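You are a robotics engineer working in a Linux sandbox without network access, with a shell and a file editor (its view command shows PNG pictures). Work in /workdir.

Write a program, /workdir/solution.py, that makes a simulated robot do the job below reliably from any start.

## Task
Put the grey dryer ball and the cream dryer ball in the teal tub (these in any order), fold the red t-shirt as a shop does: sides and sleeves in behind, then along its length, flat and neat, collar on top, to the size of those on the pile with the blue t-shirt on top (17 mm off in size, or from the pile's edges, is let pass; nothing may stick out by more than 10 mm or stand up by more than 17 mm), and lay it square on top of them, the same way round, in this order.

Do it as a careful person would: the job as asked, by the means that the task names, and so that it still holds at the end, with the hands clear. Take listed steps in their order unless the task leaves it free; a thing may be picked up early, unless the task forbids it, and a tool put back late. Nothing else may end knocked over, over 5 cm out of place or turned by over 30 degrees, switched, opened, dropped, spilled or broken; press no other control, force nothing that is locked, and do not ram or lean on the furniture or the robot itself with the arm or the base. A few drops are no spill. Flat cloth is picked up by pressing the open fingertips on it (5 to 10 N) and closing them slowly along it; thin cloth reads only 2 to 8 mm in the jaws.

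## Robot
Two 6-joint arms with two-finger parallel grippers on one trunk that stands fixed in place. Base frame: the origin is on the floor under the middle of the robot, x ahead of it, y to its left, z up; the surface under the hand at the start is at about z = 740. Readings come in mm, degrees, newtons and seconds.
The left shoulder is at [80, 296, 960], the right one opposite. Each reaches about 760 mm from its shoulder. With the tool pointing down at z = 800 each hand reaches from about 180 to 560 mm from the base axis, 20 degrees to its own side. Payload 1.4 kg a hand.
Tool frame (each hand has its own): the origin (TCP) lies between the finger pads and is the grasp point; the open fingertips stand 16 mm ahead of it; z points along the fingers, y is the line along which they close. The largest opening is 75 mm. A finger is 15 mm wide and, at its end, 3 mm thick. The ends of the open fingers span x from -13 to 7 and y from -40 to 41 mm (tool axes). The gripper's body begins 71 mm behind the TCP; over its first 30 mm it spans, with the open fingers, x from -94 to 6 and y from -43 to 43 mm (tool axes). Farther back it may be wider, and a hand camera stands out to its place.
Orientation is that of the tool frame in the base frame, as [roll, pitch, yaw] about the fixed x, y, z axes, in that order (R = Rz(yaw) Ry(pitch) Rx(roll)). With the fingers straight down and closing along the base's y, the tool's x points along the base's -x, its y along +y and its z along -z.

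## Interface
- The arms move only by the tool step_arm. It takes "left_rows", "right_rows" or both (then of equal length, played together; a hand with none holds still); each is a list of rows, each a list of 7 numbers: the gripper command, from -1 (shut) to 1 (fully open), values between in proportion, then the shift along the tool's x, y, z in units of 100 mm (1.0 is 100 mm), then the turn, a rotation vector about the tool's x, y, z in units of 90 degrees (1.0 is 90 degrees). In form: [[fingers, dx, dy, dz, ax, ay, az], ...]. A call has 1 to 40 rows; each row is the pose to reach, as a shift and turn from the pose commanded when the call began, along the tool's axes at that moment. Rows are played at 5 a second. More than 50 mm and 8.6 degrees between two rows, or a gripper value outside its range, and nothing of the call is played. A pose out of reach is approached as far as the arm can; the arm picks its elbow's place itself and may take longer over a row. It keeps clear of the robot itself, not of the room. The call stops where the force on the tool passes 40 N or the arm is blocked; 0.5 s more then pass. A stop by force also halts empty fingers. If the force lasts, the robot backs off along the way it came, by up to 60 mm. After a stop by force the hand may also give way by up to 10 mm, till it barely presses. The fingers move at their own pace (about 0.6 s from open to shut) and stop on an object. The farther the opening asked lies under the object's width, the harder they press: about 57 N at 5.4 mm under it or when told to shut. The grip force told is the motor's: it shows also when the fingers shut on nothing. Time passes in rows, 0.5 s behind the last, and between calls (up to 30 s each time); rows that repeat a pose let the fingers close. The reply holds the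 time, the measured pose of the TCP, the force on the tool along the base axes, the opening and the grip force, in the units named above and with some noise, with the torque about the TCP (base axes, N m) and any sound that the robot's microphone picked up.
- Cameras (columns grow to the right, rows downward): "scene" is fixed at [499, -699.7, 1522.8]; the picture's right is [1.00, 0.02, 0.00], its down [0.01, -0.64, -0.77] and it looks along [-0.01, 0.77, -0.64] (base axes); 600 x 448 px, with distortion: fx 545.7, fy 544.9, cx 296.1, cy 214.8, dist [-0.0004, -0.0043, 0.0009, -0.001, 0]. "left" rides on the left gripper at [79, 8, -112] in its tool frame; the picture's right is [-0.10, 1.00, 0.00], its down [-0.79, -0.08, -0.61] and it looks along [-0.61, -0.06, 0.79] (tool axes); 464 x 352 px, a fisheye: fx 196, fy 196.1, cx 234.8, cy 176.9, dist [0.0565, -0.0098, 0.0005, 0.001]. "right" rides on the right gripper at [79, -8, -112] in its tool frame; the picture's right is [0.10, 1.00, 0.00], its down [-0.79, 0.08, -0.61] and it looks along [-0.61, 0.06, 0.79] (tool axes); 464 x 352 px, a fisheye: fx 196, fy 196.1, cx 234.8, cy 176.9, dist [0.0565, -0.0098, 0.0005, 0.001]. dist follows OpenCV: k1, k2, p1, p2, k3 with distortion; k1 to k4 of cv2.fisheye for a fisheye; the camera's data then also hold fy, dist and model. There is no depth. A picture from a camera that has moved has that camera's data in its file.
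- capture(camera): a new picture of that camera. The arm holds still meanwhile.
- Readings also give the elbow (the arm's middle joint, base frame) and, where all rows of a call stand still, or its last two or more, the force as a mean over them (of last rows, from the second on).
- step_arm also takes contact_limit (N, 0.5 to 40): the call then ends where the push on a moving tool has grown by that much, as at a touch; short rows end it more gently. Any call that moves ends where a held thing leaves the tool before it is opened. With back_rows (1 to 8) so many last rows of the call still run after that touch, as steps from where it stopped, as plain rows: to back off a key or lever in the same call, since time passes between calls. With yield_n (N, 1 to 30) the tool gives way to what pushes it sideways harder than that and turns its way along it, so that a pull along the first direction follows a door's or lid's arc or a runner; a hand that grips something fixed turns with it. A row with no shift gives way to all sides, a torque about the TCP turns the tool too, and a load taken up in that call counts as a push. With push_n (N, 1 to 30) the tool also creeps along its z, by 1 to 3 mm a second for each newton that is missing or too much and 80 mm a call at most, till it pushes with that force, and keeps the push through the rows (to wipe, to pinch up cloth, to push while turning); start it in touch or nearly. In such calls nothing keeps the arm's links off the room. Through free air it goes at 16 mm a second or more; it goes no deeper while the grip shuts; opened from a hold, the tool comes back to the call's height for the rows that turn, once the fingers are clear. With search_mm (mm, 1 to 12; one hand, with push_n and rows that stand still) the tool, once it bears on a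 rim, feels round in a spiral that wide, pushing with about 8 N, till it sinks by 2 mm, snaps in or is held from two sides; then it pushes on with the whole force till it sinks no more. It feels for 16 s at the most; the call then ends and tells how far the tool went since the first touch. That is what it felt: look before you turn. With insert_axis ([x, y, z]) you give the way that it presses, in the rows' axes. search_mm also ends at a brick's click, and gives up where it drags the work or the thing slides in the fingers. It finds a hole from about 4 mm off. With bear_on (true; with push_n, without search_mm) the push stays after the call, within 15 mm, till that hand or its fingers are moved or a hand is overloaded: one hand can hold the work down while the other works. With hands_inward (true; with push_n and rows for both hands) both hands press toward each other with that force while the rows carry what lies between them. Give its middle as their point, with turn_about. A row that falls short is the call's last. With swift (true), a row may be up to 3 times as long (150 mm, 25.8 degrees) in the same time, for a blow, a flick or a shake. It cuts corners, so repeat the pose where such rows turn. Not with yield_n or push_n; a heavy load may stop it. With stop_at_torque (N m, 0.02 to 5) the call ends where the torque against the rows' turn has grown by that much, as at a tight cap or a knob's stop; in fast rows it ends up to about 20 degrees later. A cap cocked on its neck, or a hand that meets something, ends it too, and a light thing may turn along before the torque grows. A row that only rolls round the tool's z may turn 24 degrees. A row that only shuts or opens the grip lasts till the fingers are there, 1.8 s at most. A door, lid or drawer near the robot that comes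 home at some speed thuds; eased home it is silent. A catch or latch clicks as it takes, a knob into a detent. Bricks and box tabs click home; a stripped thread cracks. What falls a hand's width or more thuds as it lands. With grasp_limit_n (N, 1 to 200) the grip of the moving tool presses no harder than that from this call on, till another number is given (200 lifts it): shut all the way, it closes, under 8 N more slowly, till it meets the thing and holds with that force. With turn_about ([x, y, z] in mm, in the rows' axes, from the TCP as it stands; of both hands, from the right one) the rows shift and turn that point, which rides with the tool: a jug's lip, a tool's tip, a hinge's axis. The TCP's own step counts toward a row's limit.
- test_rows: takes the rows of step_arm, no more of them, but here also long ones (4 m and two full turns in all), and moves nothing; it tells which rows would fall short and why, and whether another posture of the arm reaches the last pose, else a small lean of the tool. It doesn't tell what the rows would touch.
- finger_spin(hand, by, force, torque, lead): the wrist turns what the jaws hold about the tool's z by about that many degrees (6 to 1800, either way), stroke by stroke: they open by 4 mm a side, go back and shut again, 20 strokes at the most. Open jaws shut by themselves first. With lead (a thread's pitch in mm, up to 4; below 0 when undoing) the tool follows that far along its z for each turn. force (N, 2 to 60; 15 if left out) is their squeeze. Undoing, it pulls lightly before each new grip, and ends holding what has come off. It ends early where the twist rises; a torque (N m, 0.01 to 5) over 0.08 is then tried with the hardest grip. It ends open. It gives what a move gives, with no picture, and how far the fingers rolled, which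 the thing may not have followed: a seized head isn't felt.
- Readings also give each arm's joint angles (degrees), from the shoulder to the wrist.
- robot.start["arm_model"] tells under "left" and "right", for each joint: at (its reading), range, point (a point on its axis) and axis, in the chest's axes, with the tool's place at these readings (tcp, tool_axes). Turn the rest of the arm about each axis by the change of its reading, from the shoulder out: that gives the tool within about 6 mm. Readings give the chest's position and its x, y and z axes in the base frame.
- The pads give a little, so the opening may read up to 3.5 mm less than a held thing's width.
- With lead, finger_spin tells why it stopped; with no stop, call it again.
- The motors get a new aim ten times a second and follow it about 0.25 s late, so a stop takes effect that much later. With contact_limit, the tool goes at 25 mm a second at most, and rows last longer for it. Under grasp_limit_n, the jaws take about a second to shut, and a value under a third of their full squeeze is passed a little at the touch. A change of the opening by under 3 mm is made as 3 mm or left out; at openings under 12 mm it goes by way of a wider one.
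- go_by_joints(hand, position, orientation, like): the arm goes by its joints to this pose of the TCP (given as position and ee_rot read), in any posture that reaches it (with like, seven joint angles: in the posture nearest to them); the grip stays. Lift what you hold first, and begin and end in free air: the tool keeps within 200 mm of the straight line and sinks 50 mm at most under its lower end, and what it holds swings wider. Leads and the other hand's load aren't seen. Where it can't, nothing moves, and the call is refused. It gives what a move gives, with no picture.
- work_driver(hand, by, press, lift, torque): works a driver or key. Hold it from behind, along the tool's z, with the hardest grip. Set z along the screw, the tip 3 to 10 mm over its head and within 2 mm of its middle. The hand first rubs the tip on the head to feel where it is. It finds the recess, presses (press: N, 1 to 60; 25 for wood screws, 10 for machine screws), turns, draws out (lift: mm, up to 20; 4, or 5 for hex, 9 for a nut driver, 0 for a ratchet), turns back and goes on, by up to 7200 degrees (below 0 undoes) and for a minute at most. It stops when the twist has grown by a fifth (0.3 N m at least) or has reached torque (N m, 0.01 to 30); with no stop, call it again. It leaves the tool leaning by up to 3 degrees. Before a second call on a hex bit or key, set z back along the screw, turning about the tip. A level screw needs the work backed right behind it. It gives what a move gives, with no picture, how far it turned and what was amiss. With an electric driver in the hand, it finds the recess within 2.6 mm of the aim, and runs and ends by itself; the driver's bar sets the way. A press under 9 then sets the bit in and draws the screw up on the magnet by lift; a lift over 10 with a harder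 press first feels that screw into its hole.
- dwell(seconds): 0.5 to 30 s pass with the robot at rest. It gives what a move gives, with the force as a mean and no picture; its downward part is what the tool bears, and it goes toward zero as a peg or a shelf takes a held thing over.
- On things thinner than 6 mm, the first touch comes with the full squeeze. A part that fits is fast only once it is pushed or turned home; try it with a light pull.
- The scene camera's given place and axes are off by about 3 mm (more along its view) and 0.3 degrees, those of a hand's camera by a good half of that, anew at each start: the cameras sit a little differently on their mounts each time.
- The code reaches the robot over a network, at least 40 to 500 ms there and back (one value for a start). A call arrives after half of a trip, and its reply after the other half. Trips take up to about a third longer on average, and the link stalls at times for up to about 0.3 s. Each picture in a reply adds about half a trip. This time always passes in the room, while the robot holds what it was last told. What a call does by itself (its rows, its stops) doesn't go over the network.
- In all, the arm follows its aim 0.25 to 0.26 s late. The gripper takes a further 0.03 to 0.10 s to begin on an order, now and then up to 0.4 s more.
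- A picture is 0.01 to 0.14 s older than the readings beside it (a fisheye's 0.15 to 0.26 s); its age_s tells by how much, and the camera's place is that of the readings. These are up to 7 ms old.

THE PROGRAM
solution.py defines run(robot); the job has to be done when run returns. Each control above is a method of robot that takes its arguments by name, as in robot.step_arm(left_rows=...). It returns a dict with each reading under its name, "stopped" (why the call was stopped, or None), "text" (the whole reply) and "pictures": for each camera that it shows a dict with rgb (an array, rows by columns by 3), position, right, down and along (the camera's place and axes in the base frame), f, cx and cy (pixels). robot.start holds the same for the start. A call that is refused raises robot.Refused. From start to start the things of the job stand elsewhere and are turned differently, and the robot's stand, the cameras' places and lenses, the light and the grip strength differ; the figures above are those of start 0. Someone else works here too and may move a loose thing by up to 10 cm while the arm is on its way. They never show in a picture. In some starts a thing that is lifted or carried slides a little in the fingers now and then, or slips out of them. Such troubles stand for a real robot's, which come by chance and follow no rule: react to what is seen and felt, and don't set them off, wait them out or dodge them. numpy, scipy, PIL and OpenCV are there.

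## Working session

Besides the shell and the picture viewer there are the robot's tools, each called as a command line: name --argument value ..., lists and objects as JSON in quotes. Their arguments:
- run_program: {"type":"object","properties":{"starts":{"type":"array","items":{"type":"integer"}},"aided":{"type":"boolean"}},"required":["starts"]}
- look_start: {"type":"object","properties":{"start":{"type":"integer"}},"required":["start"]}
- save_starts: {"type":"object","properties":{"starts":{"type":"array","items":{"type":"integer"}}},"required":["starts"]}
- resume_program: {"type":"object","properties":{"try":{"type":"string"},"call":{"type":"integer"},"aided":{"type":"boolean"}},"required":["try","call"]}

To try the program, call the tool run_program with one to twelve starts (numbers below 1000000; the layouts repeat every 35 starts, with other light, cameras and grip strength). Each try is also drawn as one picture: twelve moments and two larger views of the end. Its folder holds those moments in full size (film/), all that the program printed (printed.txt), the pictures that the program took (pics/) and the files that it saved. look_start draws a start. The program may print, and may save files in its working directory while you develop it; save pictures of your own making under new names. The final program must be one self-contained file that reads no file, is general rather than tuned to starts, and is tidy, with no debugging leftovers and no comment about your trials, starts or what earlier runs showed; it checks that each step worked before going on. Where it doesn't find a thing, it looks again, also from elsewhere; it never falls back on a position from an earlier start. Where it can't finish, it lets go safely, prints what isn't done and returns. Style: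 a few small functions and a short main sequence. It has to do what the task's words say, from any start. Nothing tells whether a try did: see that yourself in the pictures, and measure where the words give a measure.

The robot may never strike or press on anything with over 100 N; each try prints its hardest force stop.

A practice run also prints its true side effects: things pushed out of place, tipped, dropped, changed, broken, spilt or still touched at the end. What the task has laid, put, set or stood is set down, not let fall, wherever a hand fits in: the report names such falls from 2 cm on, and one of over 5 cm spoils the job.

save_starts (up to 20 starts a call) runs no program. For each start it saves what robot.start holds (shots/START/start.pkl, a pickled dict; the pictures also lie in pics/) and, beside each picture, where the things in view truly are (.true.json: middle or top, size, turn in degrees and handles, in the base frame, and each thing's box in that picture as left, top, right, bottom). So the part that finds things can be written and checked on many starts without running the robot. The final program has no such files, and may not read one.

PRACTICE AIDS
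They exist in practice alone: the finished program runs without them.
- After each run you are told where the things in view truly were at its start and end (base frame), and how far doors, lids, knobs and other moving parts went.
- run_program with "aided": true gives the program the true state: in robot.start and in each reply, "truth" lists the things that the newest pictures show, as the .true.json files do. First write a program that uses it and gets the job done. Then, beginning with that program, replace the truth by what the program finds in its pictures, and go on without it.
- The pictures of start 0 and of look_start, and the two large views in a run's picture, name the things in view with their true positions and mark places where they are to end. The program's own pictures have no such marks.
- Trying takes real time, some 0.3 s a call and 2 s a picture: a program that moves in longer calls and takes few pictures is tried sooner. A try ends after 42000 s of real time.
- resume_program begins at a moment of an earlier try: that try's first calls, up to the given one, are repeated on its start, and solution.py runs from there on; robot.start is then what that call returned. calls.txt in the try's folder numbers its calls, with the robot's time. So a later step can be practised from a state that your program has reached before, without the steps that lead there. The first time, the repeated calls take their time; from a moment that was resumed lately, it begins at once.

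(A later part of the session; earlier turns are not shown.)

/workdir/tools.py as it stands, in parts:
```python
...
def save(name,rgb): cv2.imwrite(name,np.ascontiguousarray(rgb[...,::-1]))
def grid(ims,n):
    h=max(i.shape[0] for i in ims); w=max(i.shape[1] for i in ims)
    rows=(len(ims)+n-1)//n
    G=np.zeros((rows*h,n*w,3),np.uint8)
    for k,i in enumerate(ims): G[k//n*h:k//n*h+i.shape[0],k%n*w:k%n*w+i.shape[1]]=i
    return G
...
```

```bash
cd /workdir && for s in 26 22 25 9 6; do echo "=== $s"; grep -v " go " runs/006_start$s/log.txt | cut -c1-260; done
```

```text
=== 26
[2.6|6]  l at [267.3 449.2 958.1] err [-2.7 -0.8 -1.9] rot [-0.2  0.4  0.1] F [-2.2 -2.4 -2.1] w 75.0
[2.6|6]  r at [ 269.4 -449.   958.2] err [-0.6  1.  -1.8] rot [-0.2 -0.  -0. ] F [-1.9  3.  -1.7] w 75.0
cal left [168, 134, 168, 139, 167, 191, 208, 72] [ 1.3  1.  -1.1 -1.  -3.6  0.4 -7.9  3.6  2.9  1.6  1.6  0.6 -0.2 -0.4 -0.1] cost 36.2
cal right [146, 137, 153, 128, 165, 174, 179, 72] [ 0.1  0.6 -0.5  0.1 -1.4 -2.  -0.7  2.2  2.3 -0.3 -0.3 -0.5 -0.2 -0.5  0. ] cost 24.9
FIX {'left': [1.325, 1.047, -1.12, -1.024, -3.599, 0.45, -7.871, 3.586, 2.924, 1.572, 1.575, 0.642, -0.206, -0.351, -0.051], 'right': [0.058, 0.566, -0.504, 0.09, -1.363, -1.957, -0.739, 2.236, 2.285, -0.285, -0.298, -0.491, -0.156, -0.53, 0.006]}
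  OUT OF RANGE right [51.9 61.6 39.5 78.8  1.4 53.9]
PROBE 100 0 0 0 [(175, " meet the robot's body")] right hand would fall short: row 27, 28, 29, 30, 31, 32, 33 (row 27: the arm would meet th
  OUT OF RANGE right [49.2 75.8 14.3 96.4  8.9 50.8]
PROBE 100 0 -10 0 [(330, '(1 is at the shoulder)')] right hand would fall short: row 1, 29, 30, 31, 32, 33 (row 1: joint 4 at its end (1 is at
  OUT OF RANGE right [ 46.9  78.2  14.3 101.5  15.8  47.1]
  OUT OF RANGE right [49.3 88.6 14.3 90.6 16.4 49.5]
  OUT OF RANGE right [49.7 88.5 14.3 90.5 16.5 50. ]
  OUT OF RANGE right [50.1 84.2 23.  85.9 16.6 50.4]
  OUT OF RANGE right [50.6 80.9 30.  82.2 16.7 50.8]
  OUT OF RANGE right [51.  78.6 34.7 79.7 16.8 51.2]
  OUT OF RANGE right [51.4 76.7 38.4 77.7 16.9 51.7]
PROBE 100 0 -20 0 [(330, '(1 is at the shoulder)')] right hand would fall short: row 1, 31, 32, 33 (row 1: joint 4 at its end (1 is at the sho
  OUT OF RANGE right [54.9 74.4 14.3 91.2  1.4 11.9]
PROBE 100 45 0 0 [(210, " meet the robot's body")] right hand would fall short: row 20, 21, 22, 23, 24, 25, 26, 27, 28, 29, 30, 31, 32, 33 (r
  OUT OF RANGE right [ 58.3  68.6  25.8  85.5   1.4 -29.7]
PROBE 100 90 0 0 [(225, " meet the robot's body")] right hand would fall short: row 17, 18, 19, 20, 21, 22, 23, 24, 25, 26, 27, 28, 29, 30, 3
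PROBE 100 90 20 90 [(225, " meet the robot's body")] right hand would fall short: row 17, 18, 19, 20, 21, 22, 23, 24, 25, 26, 27, 28, 29, 30, 3
  OUT OF RANGE right [ 55.4  75.2  14.3  96.2   9.6 -33. ]
  OUT OF RANGE right [ 58.1  73.7  39.   72.5   9.8 -30.3]
PROBE 100 90 -10 0 [(330, '(1 is at the shoulder)')] right hand would fall short: row 1, 20, 21, 22, 23, 24, 25, 26, 27, 28, 29, 30, 31, 32, 33
  OUT OF RANGE right [ 52.7  76.8  14.3 101.3  17.2 -37. ]
  OUT OF RANGE right [ 55.3  87.   14.3  90.4  17.7 -34.4]
  OUT OF RANGE right [ 55.8  87.   14.3  90.3  17.8 -33.9]
  OUT OF RANGE right [ 56.2  87.   14.3  90.2  17.9 -33.5]
  OUT OF RANGE right [ 56.7  86.9  14.3  90.1  18.  -33. ]
  OUT OF RANGE right [ 57.1  86.9  14.3  90.   18.1 -32.5]
  OUT OF RANGE right [ 57.6  81.8  24.7  84.5  18.2 -32. ]
  OUT OF RANGE right [ 58.   79.1  30.2  81.6  18.2 -31.6]
  OUT OF RANGE right [ 58.5  77.2  34.2  79.4  18.3 -31.1]
  OUT OF RANGE right [ 59.   75.5  37.4  77.6  18.4 -30.6]
PROBE 100 90 -20 0 [(330, '(1 is at the shoulder)')] right hand would fall short: row 1, 23, 24, 25, 26, 27, 28, 29, 30, 31, 32, 33 (row 1: joi
  OUT OF RANGE right [ 56.8  74.4  14.3  91.2   1.4 -11.2]
PROBE 100 70 0 0 [(225, " meet the robot's body")] right hand would fall short: row 17, 18, 19, 20, 21, 22, 23, 24, 25, 26, 27, 28, 29, 30, 3
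PROBE 100 135 0 0 [(265, " meet the robot's body")] right hand would fall short: row 9, 10, 11, 12, 13, 14, 15, 16, 17, 18, 19, 20, 21, 22, 23
  OUT OF RANGE right [ 52.7  43.   73.6  63.3   1.4 144.8]
  OUT OF RANGE right [ 55.9  48.5  88.4  43.    1.4 147.9]
  OUT OF RANGE right [ 56.5  47.9  89.4  42.5   1.4 148.5]
  OUT OF RANGE right [ 57.   47.4  90.4  42.    1.4 149.1]
  OUT OF RANGE right [ 57.6  46.9  91.4  41.5   1.4 149.6]
  OUT OF RANGE right [ 58.2  46.4  92.3  41.1   1.4 150.2]
  OUT OF RANGE right [ 58.8  46.   93.2  40.6   1.4 150.8]
  OUT OF RANGE right [ 59.4  45.5  94.1  40.2   1.4 151.4]
  OUT OF RANGE right [ 60.   45.1  95.   39.8   1.4 152. ]
  OUT OF RANGE right [ 60.6  44.6  95.8  39.4   1.4 152.6]
  OUT OF RANGE right [ 61.2  44.2  96.7  39.    1.4 153.2]
  OUT OF RANGE right [ 61.8  43.8  97.5  38.6   1.4 153.8]
  OUT OF RANGE right [ 62.4  43.4  98.2  38.2   1.4 154.5]
  OUT OF RANGE right [ 63.1  43.   99.   37.9   1.4 155.1]
  OUT OF RANGE right [ 63.7  42.6  99.7  37.5   1.4 155.7]
  OUT OF RANGE right [ 64.4  42.2 100.4  37.2   1.4 156.4]
  OUT OF RANGE right [ 65.   41.9 101.1  36.8   1.4 157. ]
  OUT OF RANGE right [ 65.7  41.5 101.8  36.5   1.4 157.7]
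  OUT OF RANGE right [ 66.4  41.2 102.4  36.2   1.4 158.4]
  OUT OF RANGE right [ 67.   40.9 103.1  35.9   1.4 159.1]
  OUT OF RANGE right [ 67.7  40.6 103.7  35.6   1.4 159.7]
  OUT OF RANGE right [ 68.4  40.2 104.2  35.4   1.4 160.4]
  OUT OF RANGE right [ 69.1  40.  104.8  35.1   1.4 161.1]
  OUT OF RANGE right [ 69.8  39.7 105.3  34.8   1.4 161.8]
  OUT OF RANGE right [ 70.5  39.4 105.9  34.6   1.4 162.5]
  OUT OF RANGE right [ 71.2  39.1 106.4  34.3   1.4 163.3]
  OUT OF RANGE right [ 72.   38.9 106.9  34.1   1.4 164. ]
  OUT OF RANGE right [ 72.7  38.6 107.3  33.9   1.4 164.7]
  OUT OF RANGE right [ 73.4  38.4 107.8  33.7   1.4 165.4]
  OUT OF RANGE right [ 74.2  38.2 108.2  33.5   1.4 166.2]
  OUT OF RANGE right [ 74.9  38.  108.6  33.3   1.4 166.9]
  OUT OF RANGE right [ 75.7  37.8 109.   33.1   1.4 167.7]
  OUT OF RANGE right [ 76.4  37.6 109.3  33.    1.4 168.4]
PROBE 100 -90 0 0 [(330, '(1 is at the shoulder)')] right hand would fall short: row 1, 2, 3, 4, 5, 6, 7, 8, 9, 10, 11, 12, 13, 14, 15, 16, 17
PROBE 100 90 20 0 [(250, " meet the robot's body")] right hand would fall short: row 12, 13, 14, 15, 16, 17, 18, 19, 20, 21, 22, 23, 24, 25, 2
PROBE 100 90 40 0 [(290, " meet the robot's body")] right hand would fall short: row 4, 5, 6, 7, 8, 9, 10, 11, 12, 13, 14, 15, 16, 17, 18, 19,
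PROBE -350 0 0 0 [(190, " meet the robot's body")] right hand would fall short: row 24, 25, 26, 27, 28, 29, 30, 31, 32, 33 (row 24: the arm w
PROBE -350 0 -10 0 [(170, " meet the robot's body")] right hand would fall short: row 28, 29, 30, 31, 32, 33 (row 28: the arm would meet the ro
PROBE -350 0 -20 0 [(170, " meet the robot's body")] right hand would fall short: row 28, 29, 30, 31, 32, 33 (row 28: the arm would meet the ro
PROBE -350 45 0 0 [(205, " meet the robot's body")] right hand would fall short: row 21, 22, 23, 24, 25, 26, 27, 28, 29, 30, 31, 32, 33 (row 2
PROBE -350 90 0 0 [(220, " meet the robot's body")] right hand would fall short: row 18, 19, 20, 21, 22, 23, 24, 25, 26, 27, 28, 29, 30, 31, 3
  OUT OF RANGE right [ -26.1   -4.8  151.5   42.3   19.3 -115.5]
  OUT OF RANGE right [ -26.8   -5.7  152.4   42.6   19.1 -116.3]
  OUT OF RANGE right [ -27.6   -6.7  153.2   43.    19.  -117.1]
  OUT OF RANGE right [ -28.4   -7.7  154.1   43.4   18.9 -117.9]
  OUT OF RANGE right [ -29.3   -8.7  154.9   43.9   18.7 -118.9]
  OUT OF RANGE right [ -30.2   -9.7  155.7   44.3   18.6 -119.8]
  OUT OF RANGE right [ -31.2  -10.7  156.5   44.9   18.4 -120.8]
  OUT OF RANGE right [ -32.3  -11.7  157.3   45.4   18.2 -121.9]
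  OUT OF RANGE right [ -33.4  -12.7  158.    46.    18.  -123. ]
  OUT OF RANGE right [ -34.5  -13.7  158.8   46.6   17.7 -124.2]
  OUT OF RANGE right [ -35.8  -14.8  159.5   47.3   17.5 -125.5]
  OUT OF RANGE right [ -37.1  -15.8  160.1   48.    17.2 -126.8]
  OUT OF RANGE right [ -38.5  -16.8  160.8   48.7   16.9 -128.3]
  OUT OF RANGE right [ -40.   -17.8  161.4   49.5   16.6 -129.8]
  OUT OF RANGE right [ -41.6  -18.7  162.1   50.3   16.2 -131.4]
PROBE -350 90 20 90 [(225, " meet the robot's body")] right hand would fall short: row 17, 18, 19, 20, 21, 22, 23, 24, 25, 26, 27, 28, 29, 30, 3
PROBE -350 90 -10 0 [(210, " meet the robot's body")] right hand would fall short: row 20, 21, 22, 23, 24, 25, 26, 27, 28, 29, 30, 31, 32, 33 (r
PROBE -350 90 -20 0 [(200, " meet the robot's body")] right hand would fall short: row 22, 23, 24, 25, 26, 27, 28, 29, 30, 31, 32, 33 (row 22: t
PROBE -350 70 0 0 [(220, " meet the robot's body")] right hand would fall short: row 18, 19, 20, 21, 22, 23, 24, 25, 26, 27, 28, 29, 30, 31, 3
  OUT OF RANGE right [  -5.5   -4.5  125.4   59.     1.4 -138.5]
  OUT OF RANGE right [  -6.3    1.8  145.7   32.3    1.4 -139.3]
  OUT OF RANGE right [  -6.5    0.8  146.8   32.2    1.4 -139.5]
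  OUT OF RANGE right [  -6.6   -0.3  147.9   32.2    1.4 -139.6]
  OUT OF RANGE right [  -6.8   -1.3  149.    32.2    1.4 -139.8]
  OUT OF RANGE right [  -7.    -2.4  150.    32.3    1.4 -140. ]
  OUT OF RANGE right [  -7.2   -3.6  151.1   32.3    1.4 -140.1]
  OUT OF RANGE right [  -7.3   -4.7  152.1   32.4    1.4 -140.3]
  OUT OF RANGE right [  -7.5   -5.9  153.2   32.6    1.4 -140.5]
  OUT OF RANGE right [  -7.8   -7.1  154.2   32.8    1.4 -140.8]
  OUT OF RANGE right [  -8.    -8.3  155.2   33.     1.4 -141. ]
  OUT OF RANGE right [  -8.2   -9.6  156.2   33.2    1.4 -141.2]
  OUT OF RANGE right [  -8.5  -10.9  157.2   33.6    1.4 -141.5]
  OUT OF RANGE right [  -8.8  -12.2  158.1   33.9    1.4 -141.8]
  OUT OF RANGE right [  -9.1  -13.6  159.1   34.3    1.4 -142. ]
  OUT OF RANGE right [  -9.4  -15.   160.    34.8    1.4 -142.4]
  OUT OF RANGE right [  -9.7  -16.4  161.    35.3    1.4 -142.7]
  OUT OF RANGE right [ -10.1  -17.9  161.9   35.9    1.4 -143. ]
  OUT OF RANGE right [ -10.4  -19.5  162.8   36.6    1.4 -143.4]
  OUT OF RANGE right [ -10.9  -21.1  163.6   37.3    1.4 -143.9]
  OUT OF RANGE right [ -11.3  -22.7  164.5   38.1    1.4 -144.3]
  OUT OF RANGE right [ -11.8  -24.4  165.3   39.     1.4 -144.8]
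  OUT OF RANGE right [ -12.3  -26.2  166.1   40.     1.4 -145.3]
  OUT OF RANGE right [ -12.9  -28.1  166.9   41.     1.4 -145.9]
  OUT OF RANGE right [ -13.6  -30.   167.7   42.2    1.4 -146.6]
  OUT OF RANGE right [ -14.3  -32.   168.4   43.4    1.4 -147.3]
  OUT OF RANGE right [ -15.1  -34.   169.1   44.8    1.4 -148. ]
  OUT OF RANGE right [ -15.9  -36.2  169.7   46.3    1.4 -148.9]
  OUT OF RANGE right [ -16.9  -38.4  170.4   47.9    1.4 -149.9]
  OUT OF RANGE right [ -18.   -40.7  171.    49.6    1.4 -151. ]
  OUT OF RANGE right [ -19.3  -43.1  171.5   51.4    1.4 -152.2]
  OUT OF RANGE right [ -20.7  -45.5  172.    53.3    1.4 -153.7]
  OUT OF RANGE right [ -22.3  -48.   172.5   55.4    1.4 -155.3]
PROBE -350 135 0 0 [(330, '(1 is at the shoulder)')] right hand would fall short: row 1, 2, 3, 4, 5, 6, 7, 8, 9, 10, 11, 12, 13, 14, 15, 16, 17
PROBE -350 -90 0 0 [(220, " meet the robot's body")] right hand would fall short: row 18, 19, 20, 21, 22, 23, 24, 25, 26, 27, 28, 29, 30, 31, 3
  OUT OF RANGE right [ -6.  -32.  172.7  19.    3.4 -93.6]
  OUT OF RANGE right [ -6.3 -34.5 173.4  20.7   3.5 -93.9]
  OUT OF RANGE right [ -6.6 -37.  174.1  22.6   3.6 -94.2]
  OUT OF RANGE right [ -6.9 -39.7 174.7  24.6   3.7 -94.5]
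  OUT OF RANGE right [ -7.3 -42.5 175.3  26.9   3.8 -94.9]
  OUT OF RANGE right [ -7.7 -45.4 175.9  29.3   4.  -95.3]
  OUT OF RANGE right [ -8.2 -48.5 176.4  31.9   4.1 -95.7]
  OUT OF RANGE right [ -8.8 -51.8 176.8  34.8   4.3 -96.2]
  OUT OF RANGE right [ -9.4 -55.1 177.2  37.8   4.5 -96.8]
  OUT OF RANGE right [-10.1 -58.6 177.5  41.    4.8 -97.5]
  OUT OF RANGE right [-10.9 -62.2 177.7  44.4   5.1 -98.3]
  OUT OF RANGE right [-11.9 -65.9 177.9  47.9   5.4 -99.2]
  OUT OF RANGE right [ -13.1  -69.5  178.    51.6    5.8 -100.4]
  OUT OF RANGE right [ -14.6  -73.2  178.    55.3    6.3 -101.7]
  OUT OF RANGE right [ -16.4  -76.8  178.    59.1    6.9 -103.4]
  OUT OF RANGE right [ -18.7  -80.2  177.9   62.9    7.6 -105.6]
  OUT OF RANGE right [ -21.7  -83.5  177.7   66.7    8.6 -108.4]
  OUT OF RANGE right [ -25.7  -86.4  177.5   70.3    9.9 -112.3]
PROBE -350 90 20 0 [(245, " meet the robot's body")] right hand would fall short: row 13, 14, 15, 16, 17, 18, 19, 20, 21, 22, 23, 24, 25, 26, 2
  OUT OF RANGE right [ -5.3 -10.3 180.3 -30.6   4.7 -92. ]
  OUT OF RANGE right [ -5.5 -12.2 181.3 -29.7   4.8 -92.2]
  OUT OF RANGE right [ -5.7 -14.3 182.3 -28.5   5.  -92.4]
  OUT OF RANGE right [ -6.  -16.7 183.2 -27.    5.2 -92.6]
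  OUT OF RANGE right [ -6.2 -19.5 184.2 -25.1   5.3 -92.8]
  OUT OF RANGE right [ -6.6 -22.8 185.  -22.8   5.5 -93. ]
  OUT OF RANGE right [ -6.9 -26.6 185.8 -19.7   5.8 -93.3]
  OUT OF RANGE right [ -7.3 -31.1 186.6 -15.9   6.  -93.6]
  OUT OF RANGE right [ -7.7 -36.6 187.2 -11.    6.3 -93.9]
  OUT OF RANGE right [ -8.2 -43.1 187.7  -5.    6.6 -94.3]
  OUT OF RANGE right [ -8.7 -50.8 188.1   2.4   6.9 -94.7]
  OUT OF RANGE right [ -9.4 -59.6 188.3  11.1   7.3 -95.2]
  OUT OF RANGE right [-10.1 -69.2 188.2  20.7   7.8 -95.8]
  OUT OF RANGE right [-10.9 -78.9 188.   30.7   8.3 -96.4]
  OUT OF RANGE right [-11.9 -88.2 187.7  40.5   8.9 -97.2]
  OUT OF RANGE right [-13.1 -96.7 187.1  49.7   9.7 -98.1]
  OUT OF RANGE right [ -14.5 -104.2  186.5   57.9   10.6  -99.2]
  OUT OF RANGE right [ -16.3 -110.4  185.8   65.1   11.7 -100.6]
  OUT OF RANGE right [ -18.6 -115.6  185.    71.4   13.1 -102.4]
  OUT OF RANGE right [ -21.5 -119.6  184.3   76.7   15.  -104.8]
  OUT OF RANGE right [ -25.6 -122.5  183.5   81.2   17.4 -108.1]
  OUT OF RANGE right [ -31.2 -123.9  182.8   84.8   20.8 -112.9]
  OUT OF RANGE right [ -39.7 -123.2  182.4   87.4   25.6 -120.5]
  OUT OF RANGE right [ -52.8 -118.1  182.3   88.3   32.1 -133.2]
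  OUT OF RANGE right [ -72.5 -102.7  183.1   85.    39.2 -155.6]
  OUT OF RANGE right [-97.4 -71.9 184.4  73.5  41.  172.5]
  OUT OF RANGE right [-119.9  -43.   184.4   61.5   35.3  145.1]
  OUT OF RANGE right [-135.6  -28.   183.6   55.6   28.1  128.9]
  OUT OF RANGE right [-145.7  -20.4  182.6   52.8   22.6  119.6]
  OUT OF RANGE right [-152.4  -15.9  181.7   51.2   18.7  113.8]
  OUT OF RANGE right [-157.   -12.8  180.7   50.1   15.9  110. ]
  OUT OF RANGE right [-160.4  -10.4  179.7   49.3   13.9  107.3]
PROBE -350 90 40 0 [(300, '(1 is at the shoulder)')] right hand would fall short: row 2, 3, 4, 5, 6, 7, 8, 9, 10, 11, 12, 13, 14, 15, 16, 17, 1
[54.8|161] hover l at [453.7  99.1 839. ] err [-1.3 -0.4  8. ] rot [-0.3 -0.2  0.4] F [-9.2  4.9 -0.8] w 75.0
[54.8|161] hover r at [ 456.  -139.8  831.8] err [1.  0.7 0.8] rot [-0.1 -0.4 -0.5] F [ 0.7 -0.1  0.6] w 75.0
[56.5|192] press l at [456.5  98.2 741.1] err [ 1.5 -1.3  0.1] rot [-0.6 -0.5  0.4] F [-2.8  2.2  2.8] w 75.0
[56.5|192] press r at [ 457.  -138.8  742. ] err [2.  1.7 1. ] rot [-0.2 -0.6 -0.2] F [-0.7 -0.6  3. ] w 75.0
[57.8|256] slide l at [456.2 120.4 741.6] err [ 1.2 -9.1  0.6] rot [-1.  -0.8  0.1] F [ 4.9 -4.1  2.9] w 74.8
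[57.8|256] slide r at [ 453.2 -113.1  741.8] err [-1.8 -2.6  0.8] rot [-0.3  0.1  0.2] F [-5.6 -3.3  3.4] w 75.0
TRUTH slid {'centre': [454.0, 0.0, 742.0], 'top_z': 747.0, 'own_corners': [[229.0, -168.0, 742.0], [223.0, 165.0, 742.0], [571.0, 251.0, 741.0], [561.0, -251.0, 743.0]], 'lies_open': 1.0, 'neck': [656.0, -2.0, 742.0]}
[59.6|321] slide l at [487.3 127.3 741.1] err [-7.7 -2.2  0.1] rot [-0.2  0.9  0.3] F [-11.6   3.3   2.9] w 75.0
[59.6|321] slide r at [ 486.8 -110.8  741.8] err [-8.2 -0.3  0.8] rot [-0.5  0.8  0. ] F [-7.5 -3.   3. ] w 75.0
TRUTH slid {'centre': [479.0, 8.0, 743.0], 'top_z': 757.0, 'own_corners': [[254.0, -157.0, 742.0], [255.0, 176.0, 742.0], [593.0, 256.0, 741.0], [571.0, -243.0, 742.0]], 'lies_open': 1.0, 'neck': [674.0, 2.0, 742.0]}
[61.5|379] slide l at [475.8  82.3 741.8] err [0.8 2.8 0.8] rot [-0.3  0.1  0.1] F [-1.5  2.3  2.7] w 75.0
[61.5|379] slide r at [ 478.1 -152.9  742. ] err [3.1 7.6 1. ] rot [ 0.7 -0.7  0. ] F [7.  4.2 2.7] w 75.0
TRUTH slid {'centre': [478.0, -30.0, 742.0], 'top_z': 749.0, 'own_corners': [[245.0, -192.0, 742.0], [256.0, 140.0, 742.0], [586.0, 221.0, 743.0], [591.0, -281.0, 741.0]], 'lies_open': 1.0, 'neck': [678.0, -30.0, 742.0]}
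  OUT OF RANGE left [-29.2  66.   32.9  81.1   3.6  -1.4]
[63.0|405] lift l at [476.   81.6 824.5] err [ 1.   2.1 -6.5] rot [ 0.2  0.8 -0. ] F [10.5 -5.1 -0.3] w 75.0
[63.0|405] lift r at [ 470.7 -158.9  826. ] err [-4.3  1.6 -5. ] rot [-0.   0.8 -0.1] F [-1.9  0.  -2.5] w 75.0
[66.0|410] park l at [269.5 450.4 955.3] err [-0.5  0.4 -4.7] rot [-0.   0.   0.2] F [2.9 1.9 1. ] w 75.0
[66.0|410] park r at [ 269.9 -448.3  953.4] err [-0.1  1.7 -6.6] rot [ 0.4  0.9 -0.3] F [ 0.6 -0.1 -2.5] w 75.0
TRUTH a {'centre': [477.0, -31.0, 742.0], 'top_z': 749.0, 'own_corners': [[244.0, -192.0, 742.0], [256.0, 140.0, 742.0], [587.0, 220.0, 742.0], [589.0, -284.0, 742.0]], 'lies_open': 1.0, 'neck': [677.0, -32.0, 742.0]}
  OUT OF RANGE right [ 38.   39.5  45.3  88.5   7.8 -35.2]
  OUT OF RANGE right [ 40.3  55.9  14.3 102.9   8.2 -40. ]
  OUT OF RANGE right [ 42.4  57.   14.3 101.6   8.7 -45.1]
  TEXT ['right hand out of reach, approached as far as the arm can: row 15 (row 15: joint 4 at its end (1 is at the shoulder); short by 31.0 mm and 7.0 degrees)'] ['stopped', 'text', 'right hand out of reach, approached as far as the arm can', "right joints al
=== 22
[2.3|5]  l at [266.7 447.3 957.7] err [-3.3 -2.7 -2.3] rot [0.4 0.5 0.1] F [-1.2 -1.6 -0.2] w 75.0
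[2.3|5]  r at [ 269.8 -452.1  958.8] err [-0.2 -2.1 -1.2] rot [0.2 0.4 0.2] F [ 3.2 -3.2  1.1] w 75.0
cal left [197, 91, 179, 146, 183, 149, 194, 54] [ 0.5  0.3  0.8  0.4 -1.4  0.1  8.8  1.   3.3  1.1  0.1  0.4 -0.3 -0.6 -0. ] cost 55.2
cal right [73, 170, 151, 122, 144, 177, 148, 95] [-0.6  0.7 -0.3  6.9  1.7 -0.5 28.4 -2.7 -2.2  0.6 -0.6 -0.1  0.3 -0.5  0. ] cost 25.6
FIX {'left': [0.548, 0.325, 0.824, 0.397, -1.404, 0.093, 8.817, 1.009, 3.25, 1.077, 0.118, 0.416, -0.299, -0.594, -0.002], 'right': [-0.629, 0.673, -0.26, 6.913, 1.677, -0.536, 28.432, -2.726, -2.219, 0.623, -0.597, -0.051, 0.336, -0.497, 0.026]}
reach [-14.2  63.5  57.5  46.1   4.1 -13.5] [59.4 57.1 74.4 49.1 11.1 58.5]
[53.7|139] hover l at [562.4 179.1 835.5] err [ 0.9 -1.4  4.5] rot [-0.3 -0.5  0.1] F [-5.   1.2 -0.5] w 30.3
[53.7|139] hover r at [241.7  86.9 836.7] err [ 4.2 -0.1  5.7] rot [ 0.4 -0.6  0.3] F [-4.8 -6.9  0. ] w 30.1
[55.1|143] down l at [564.7 179.9 760.6] err [ 3.2 -0.6  7.6] rot [-0.2 -0.5  0.2] F [-9.3  1.7  1.8] w 30.3
[55.1|143] down r at [241.1  89.3 759.9] err [3.6 2.3 6.9] rot [ 0.5 -0.7  0.3] F [ 0.2 -0.1  1.9] w 30.1
[56.6|191] press l at [556.4 181.3 740.5] err [-2.   0.3 -0.5] rot [-0.1  0.6  0.2] F [ 4.  -0.6  5.4] w 30.1
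[56.6|191] press r at [237.1  85.  745.6] err [3.3 0.3 4.6] rot [ 0.1 -0.6  0.3] F [1.8 1.  4.1] w 30.1
[59.2|297] close l at [555.5 172.7 741. ] err [-2.9  6.6 -0. ] rot [0.5 0.6 0.3] F [-6.   2.5  3.9] w 1.5
[59.2|297] close r at [235.7  77.7 745.4] err [1.8 8.  4.4] rot [ 0.9 -0.5 -0.3] F [2.4 4.  5. ] w 5.7
reach [-39.5  70.5  53.4  12.9   0.7 -24.3] [ 39.2  34.1 132.6  -4.5  34.8  37.7]
every row is in reach
=== 25
[2.0|4]  l at [264.  449.2 960.6] err [-6.  -0.8  0.6] rot [0.1 0.8 0.4] F [-2.  -1.8 -1.3] w 75.0
[2.0|4]  r at [ 269.6 -448.7  955.9] err [-0.4  1.3 -4.1] rot [0.4 0.7 0.4] F [-3.2  2.5 -3.8] w 75.0
cal left [237, 195, 155, 124, 169, 204, 184, 101] [ 0.2  0.4 -0.  -1.8  0.5  3.3 -5.2 -3.6  1.7  2.5  0.9 -0.5 -0.4 -0.9 -0. ] cost 54.1
cal right [233, 149, 165, 137, 165, 228, 238, 57] [-0.1  0.7 -0.4  0.8 -0.4 -0.5  3.2 -0.1  2.2 -1.7 -0.3  1.3  0.3 -0.6  0. ] cost 28.3
FIX {'left': [0.158, 0.375, -0.046, -1.795, 0.49, 3.346, -5.156, -3.634, 1.727, 2.451, 0.888, -0.472, -0.373, -0.92, -0.023], 'right': [-0.056, 0.688, -0.42, 0.754, -0.403, -0.511, 3.174, -0.09, 2.183, -1.665, -0.266, 1.276, 0.336, -0.607, 0.018]}
reach [ 9.2 64.6 55.4 49.1 -1.1  9.5] [-58.4  67.1  54.4  66.4 -10.7 -61. ]
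[50.4|143] hover r at [ 562.5 -218.9  836.6] err [ 1.  -0.4  5.6] rot [ 0.5 -0.6 -0. ] F [-6.8 -0.9 -0.8] w 35.9
[50.4|143] hover l at [ 240.1 -122.3  833.9] err [2.6 2.7 2.9] rot [-0.3 -0.7  0.1] F [-6.5 10.2 -0.5] w 36.0
[51.7|147] down r at [ 563.7 -217.7  761.6] err [2.2 0.8 8.6] rot [ 0.5 -0.8 -0. ] F [3.1 1.1 1. ] w 35.9
[51.7|147] down l at [ 242.  -126.1  760.2] err [ 4.5 -1.1  7.2] rot [-0.7 -0.9  0.3] F [ 1.  -0.2  2.8] w 36.0
[53.1|192] press r at [ 556.4 -218.4  741.2] err [-2.9  0.9  0.2] rot [ 0.3  0.4 -0.1] F [ 2.  -0.2  6.3] w 35.9
[53.1|192] press l at [ 240.  -124.6  745.1] err [ 7.  -0.7  4.1] rot [-0.4 -1.3  0.3] F [-0.4  0.3  9.2] w 36.0
[55.3|284] close r at [ 555.7 -209.9  740.9] err [-3.6 -8.6 -0.1] rot [-1.1  0.7 -0.3] F [-4.3 -2.   6.9] w 2.4
[55.3|284] close l at [ 239.8 -115.   745.2] err [ 6.7 -9.1  4.2] rot [-1.2 -1.4  0.6] F [ 2.8 -4.4  8. ] w 3.1
reach [35.4 68.7 53.7 21.4  1.2 21.1] [-40.4  40.9 119.2   9.7 -36.6 -42.6]
every row is in reach
=== 9
[1.8|4]  l at [268.3 450.1 958.7] err [-1.7  0.1 -1.3] rot [ 0.2 -0.   0.2] F [-3.9 -3.3 -3.2] w 74.9
[1.8|4]  r at [ 270.3 -450.4  962.7] err [ 0.3 -0.4  2.7] rot [-0.7 -0.   0.5] F [0.2 0.1 2. ] w 74.9
cal left [207, 166, 157, 125, 158, 174, 172, 74] [  0.6   0.7  -0.1  -3.3  -0.1  -0.4 -12.5  -1.7   5.5   0.8   0.3  -0.5  -0.1  -0.5  -0. ] cost 47.1
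cal right [227, 151, 171, 135, 172, 200, 228, 60] [ -0.4   0.2   0.2  -3.   -0.1   0.8 -10.4   0.1   2.9  -0.1   1.9   0.9  -0.2  -0.5  -0.1] cost 35.0
FIX {'left': [0.588, 0.748, -0.129, -3.259, -0.15, -0.442, -12.497, -1.686, 5.517, 0.846, 0.28, -0.464, -0.113, -0.515, -0.019], 'right': [-0.37, 0.201, 0.178, -2.958, -0.134, 0.837, -10.399, 0.057, 2.934, -0.1, 1.882, 0.907, -0.181, -0.542, -0.051]}
reach [ 8.9 69.7 45.8 57.2 -1.3  7.6] [-67.2  53.6  77.6  42.2  -3.8  23.5]
  OUT OF RANGE right [ 8.9 67.1 30.3 75.3 -1.3  7.6]
  OUT OF RANGE right [ 8.9 67.1 30.3 75.3 -1.3  7.6]
  OUT OF RANGE right [ 8.9 67.1 30.3 75.3 -1.3  7.6]
  OUT OF RANGE right [ 8.9 67.1 30.3 75.3 -1.3  7.6]
  OUT OF RANGE right [ 8.9 67.1 30.3 75.3 -1.3  7.6]
  OUT OF RANGE right [ 8.9 67.1 30.3 75.3 -1.3  7.6]
  OUT OF RANGE right [ 8.9 67.1 30.3 75.3 -1.3  7.6]
[48.7|133] hover r at [ 559.4 -222.8  826.8] err [-2.1 -1.3 -4.2] rot [ 0.2  0.8 -0.1] F [ 9.1  2.1 -0.3] w 30.4
[48.7|133] hover l at [ 234.9 -122.6  834.5] err [1.4 0.9 3.5] rot [-0.4 -0.3  0.5] F [-1.4  2.  -0.2] w 30.0
  OUT OF RANGE right [ 8.9 66.4 37.7 68.7 -1.3  7.6]
[50.0|136] down r at [ 557.7 -222.6  756.5] err [-3.8 -1.1  3.5] rot [ 0.2  0.3 -0.1] F [-7.4 -1.1  0.4] w 30.4
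[50.0|136] down l at [ 234.4 -125.4  759.5] err [ 0.9 -1.9  6.5] rot [-0.7 -0.4  0.2] F [-1.2  1.3  2.4] w 30.0
[51.6|188] press r at [ 561.  -222.1  741.7] err [-4.3 -1.6  0.7] rot [ 0.3  0.8 -0.1] F [-10.7  -1.1   4.5] w 30.0
[51.6|188] press l at [ 232.9 -121.6  745.6] err [0.3 0.  4.6] rot [-0.2 -0.3  0.1] F [-1.2 -1.3  5.2] w 30.0
[53.8|279] close r at [ 562.2 -212.9  741.9] err [-3.1 -7.4  0.9] rot [-0.5  0.7 -0.2] F [-4.1 -1.9  4.4] w 2.0
[53.8|279] close l at [ 241.1 -121.8  745.7] err [-6.6 -0.1  4.7] rot [-0.2  0.4  0.1] F [-4.4  3.8  5. ] w 2.6
reach [34.9 73.9 44.5 27.3  1.4 19.1] [-52.3  41.5 102.1  39.1   0.1 -51.3]
  OUT OF RANGE right [12.1 68.8 39.9 62.7 -1.   9.9]
  OUT OF RANGE right [18.1 63.  39.1 63.1  0.7 12.7]
  OUT OF RANGE right [19.6 62.5 37.2 63.9  1.  13.4]
  OUT OF RANGE right [21.1 62.5 34.6 64.9  1.3 14.1]
  OUT OF RANGE right [22.6 62.9 31.8 65.8  1.5 14.8]
  OUT OF RANGE right [24.  62.6 32.7 63.6  1.6 15.4]
  OUT OF RANGE right [25.5 61.9 36.8 58.5  1.7 16. ]
every row is in reach
  OUT OF RANGE right [12.1 68.8 39.9 62.7 -1.   9.9]
  OUT OF RANGE right [18.1 63.  39.1 63.1  0.7 12.7]
  OUT OF RANGE right [19.6 62.5 37.2 63.9  1.  13.4]
  OUT OF RANGE right [21.1 62.5 34.6 64.9  1.3 14.1]
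  OUT OF RANGE right [22.6 62.9 31.8 65.8  1.5 14.8]
=== 6
[1.9|5]  l at [264.9 445.6 958.9] err [-5.1 -4.4 -1.1] rot [-0.2  0.4  0.1] F [-3.3 -3.  -2.3] w 75.1
[1.9|5]  r at [ 270.4 -449.3  961.3] err [0.4 0.7 1.3] rot [-0.1  0.3  0.4] F [ 1.8 -0.8  2. ] w 75.1
cal left [217, 176, 159, 122, 165, 192, 182, 103] [ -0.1   0.2   0.6  -3.4   1.2  -1.9 -10.8  -0.5   5.7  -0.4   0.5   3.1   0.   -0.5  -0. ] cost 38.1
cal right [172, 156, 173, 144, 170, 180, 217, 58] [-0.2  0.2  1.1  1.8 -1.  -1.5 15.   4.7  7.3  5.9 -2.1 -0.8  0.2 -0.5  0. ] cost 32.9
FIX {'left': [-0.146, 0.168, 0.595, -3.388, 1.16, -1.855, -10.839, -0.458, 5.75, -0.441, 0.457, 3.078, 0.021, -0.457, -0.041], 'right': [-0.154, 0.171, 1.119, 1.821, -1.04, -1.503, 14.992, 4.691, 7.295, 5.891, -2.116, -0.828, 0.236, -0.529, 0.05]}
reach [ 8.6 61.9 61.6 43.5 -0.4  9.8] [-65.6  67.6  51.2  63.9  -1.2 -13.9]
[59.9|161] hover r at [ 567.  -228.9  837.2] err [ 5.5 -7.4  6.2] rot [ 0.4 -0.7 -0.6] F [ 3.5 -0.7  1.2] w 30.0
[59.9|161] hover l at [ 233.4 -112.8  837.7] err [ 2.  18.4  6.7] rot [ 0.1 -0.2  3.2] F [ 2.2 -3.7  0.5] w 30.0
  TEXT ['the left forearm leant on something, up to 25 N', 'stops so far: 1', 'stopped in row 16 (right hand): the arm was blocked (upper arm on the other arm); the commanded pose is now the measured one'] ['stopped', 'text', "left joints allow a turn about th
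[61.3|165] down r at [ 560.8 -215.5  762.2] err [-0.7  6.   9.2] rot [ 0.3 -0.1  0.6] F [-6.8 -1.3  1.6] w 30.0
[61.3|165] down l at [ 234.  -131.9  757.5] err [ 2.6 -0.6  4.5] rot [ 0.3 -0.1  0.6] F [-3.6  8.3  0.9] w 30.0
  TEXT ['stops so far: 1'] ['stopped', 'text', "left joints allow a turn about the tool's z of", "right joints allow a turn about the tool's z of", 'stops so far', 'truth', 'pictures']
[63.0|205] press r at [ 559.5 -219.8  744.5] err [-2.7  7.7  3.5] rot [0.7 0.3 0.7] F [3.9 0.2 5.8] w 30.0
[63.0|205] press l at [ 233.2 -134.8  743.4] err [ 4.4 -4.3  2.4] rot [-0.8 -0.7  0.3] F [-2.2  4.2  3.8] w 30.0
  TEXT ['stops so far: 1'] ['stopped', 'text', "left joints allow a turn about the tool's z of", "right joints allow a turn about the tool's z of", 'stops so far', 'truth', 'pictures']
[66.0|318] close r at [ 558.4 -212.5  744.7] err [-3.8 -0.   3.7] rot [0.2 0.5 0.4] F [ 1.2 -1.3  5.6] w 2.7
[66.0|318] close l at [ 239.5 -130.   743.6] err [-0.9 -9.1  2.6] rot [-1.2 -0.5  0. ] F [ 0.9 -5.3  5.1] w 1.9
  TEXT ['stops so far: 1'] ['stopped', 'text', "left joints allow a turn about the tool's z of", "right joints allow a turn about the tool's z of", 'stops so far', 'truth', 'pictures']
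reach [36.4 66.9 59.3 13.4  1.7 23. ] [-44.6  32.2 128.8   7.1 -15.2 -84.7]
every row is in reach
```

```bash
cd /workdir && ls runs/006_start25/pics | grep png | tail -6; ls runs/006_start25/film; python3 -c "
from tools import *
import glob
ims=[]
for s in (22,25,9,6):
    f=sorted(glob.glob(f'runs/006_start{s}/pics/*.png'))[-4:]
    ims+=[cv2.imread(x)[...,::-1] for x in f]
save('v/a.png',grid(ims,4))
"
```

```text
038_right.png
041_right.png
047_right.png
048_left.png
050_right.png
051_left.png
00_0s.png
01_7s.png
02_14s.png
03_21s.png
04_26s.png
05_31s.png
06_31s.png
07_38s.png
08_43s.png
09_50s.png
10_56s.png
11_56s.png
```

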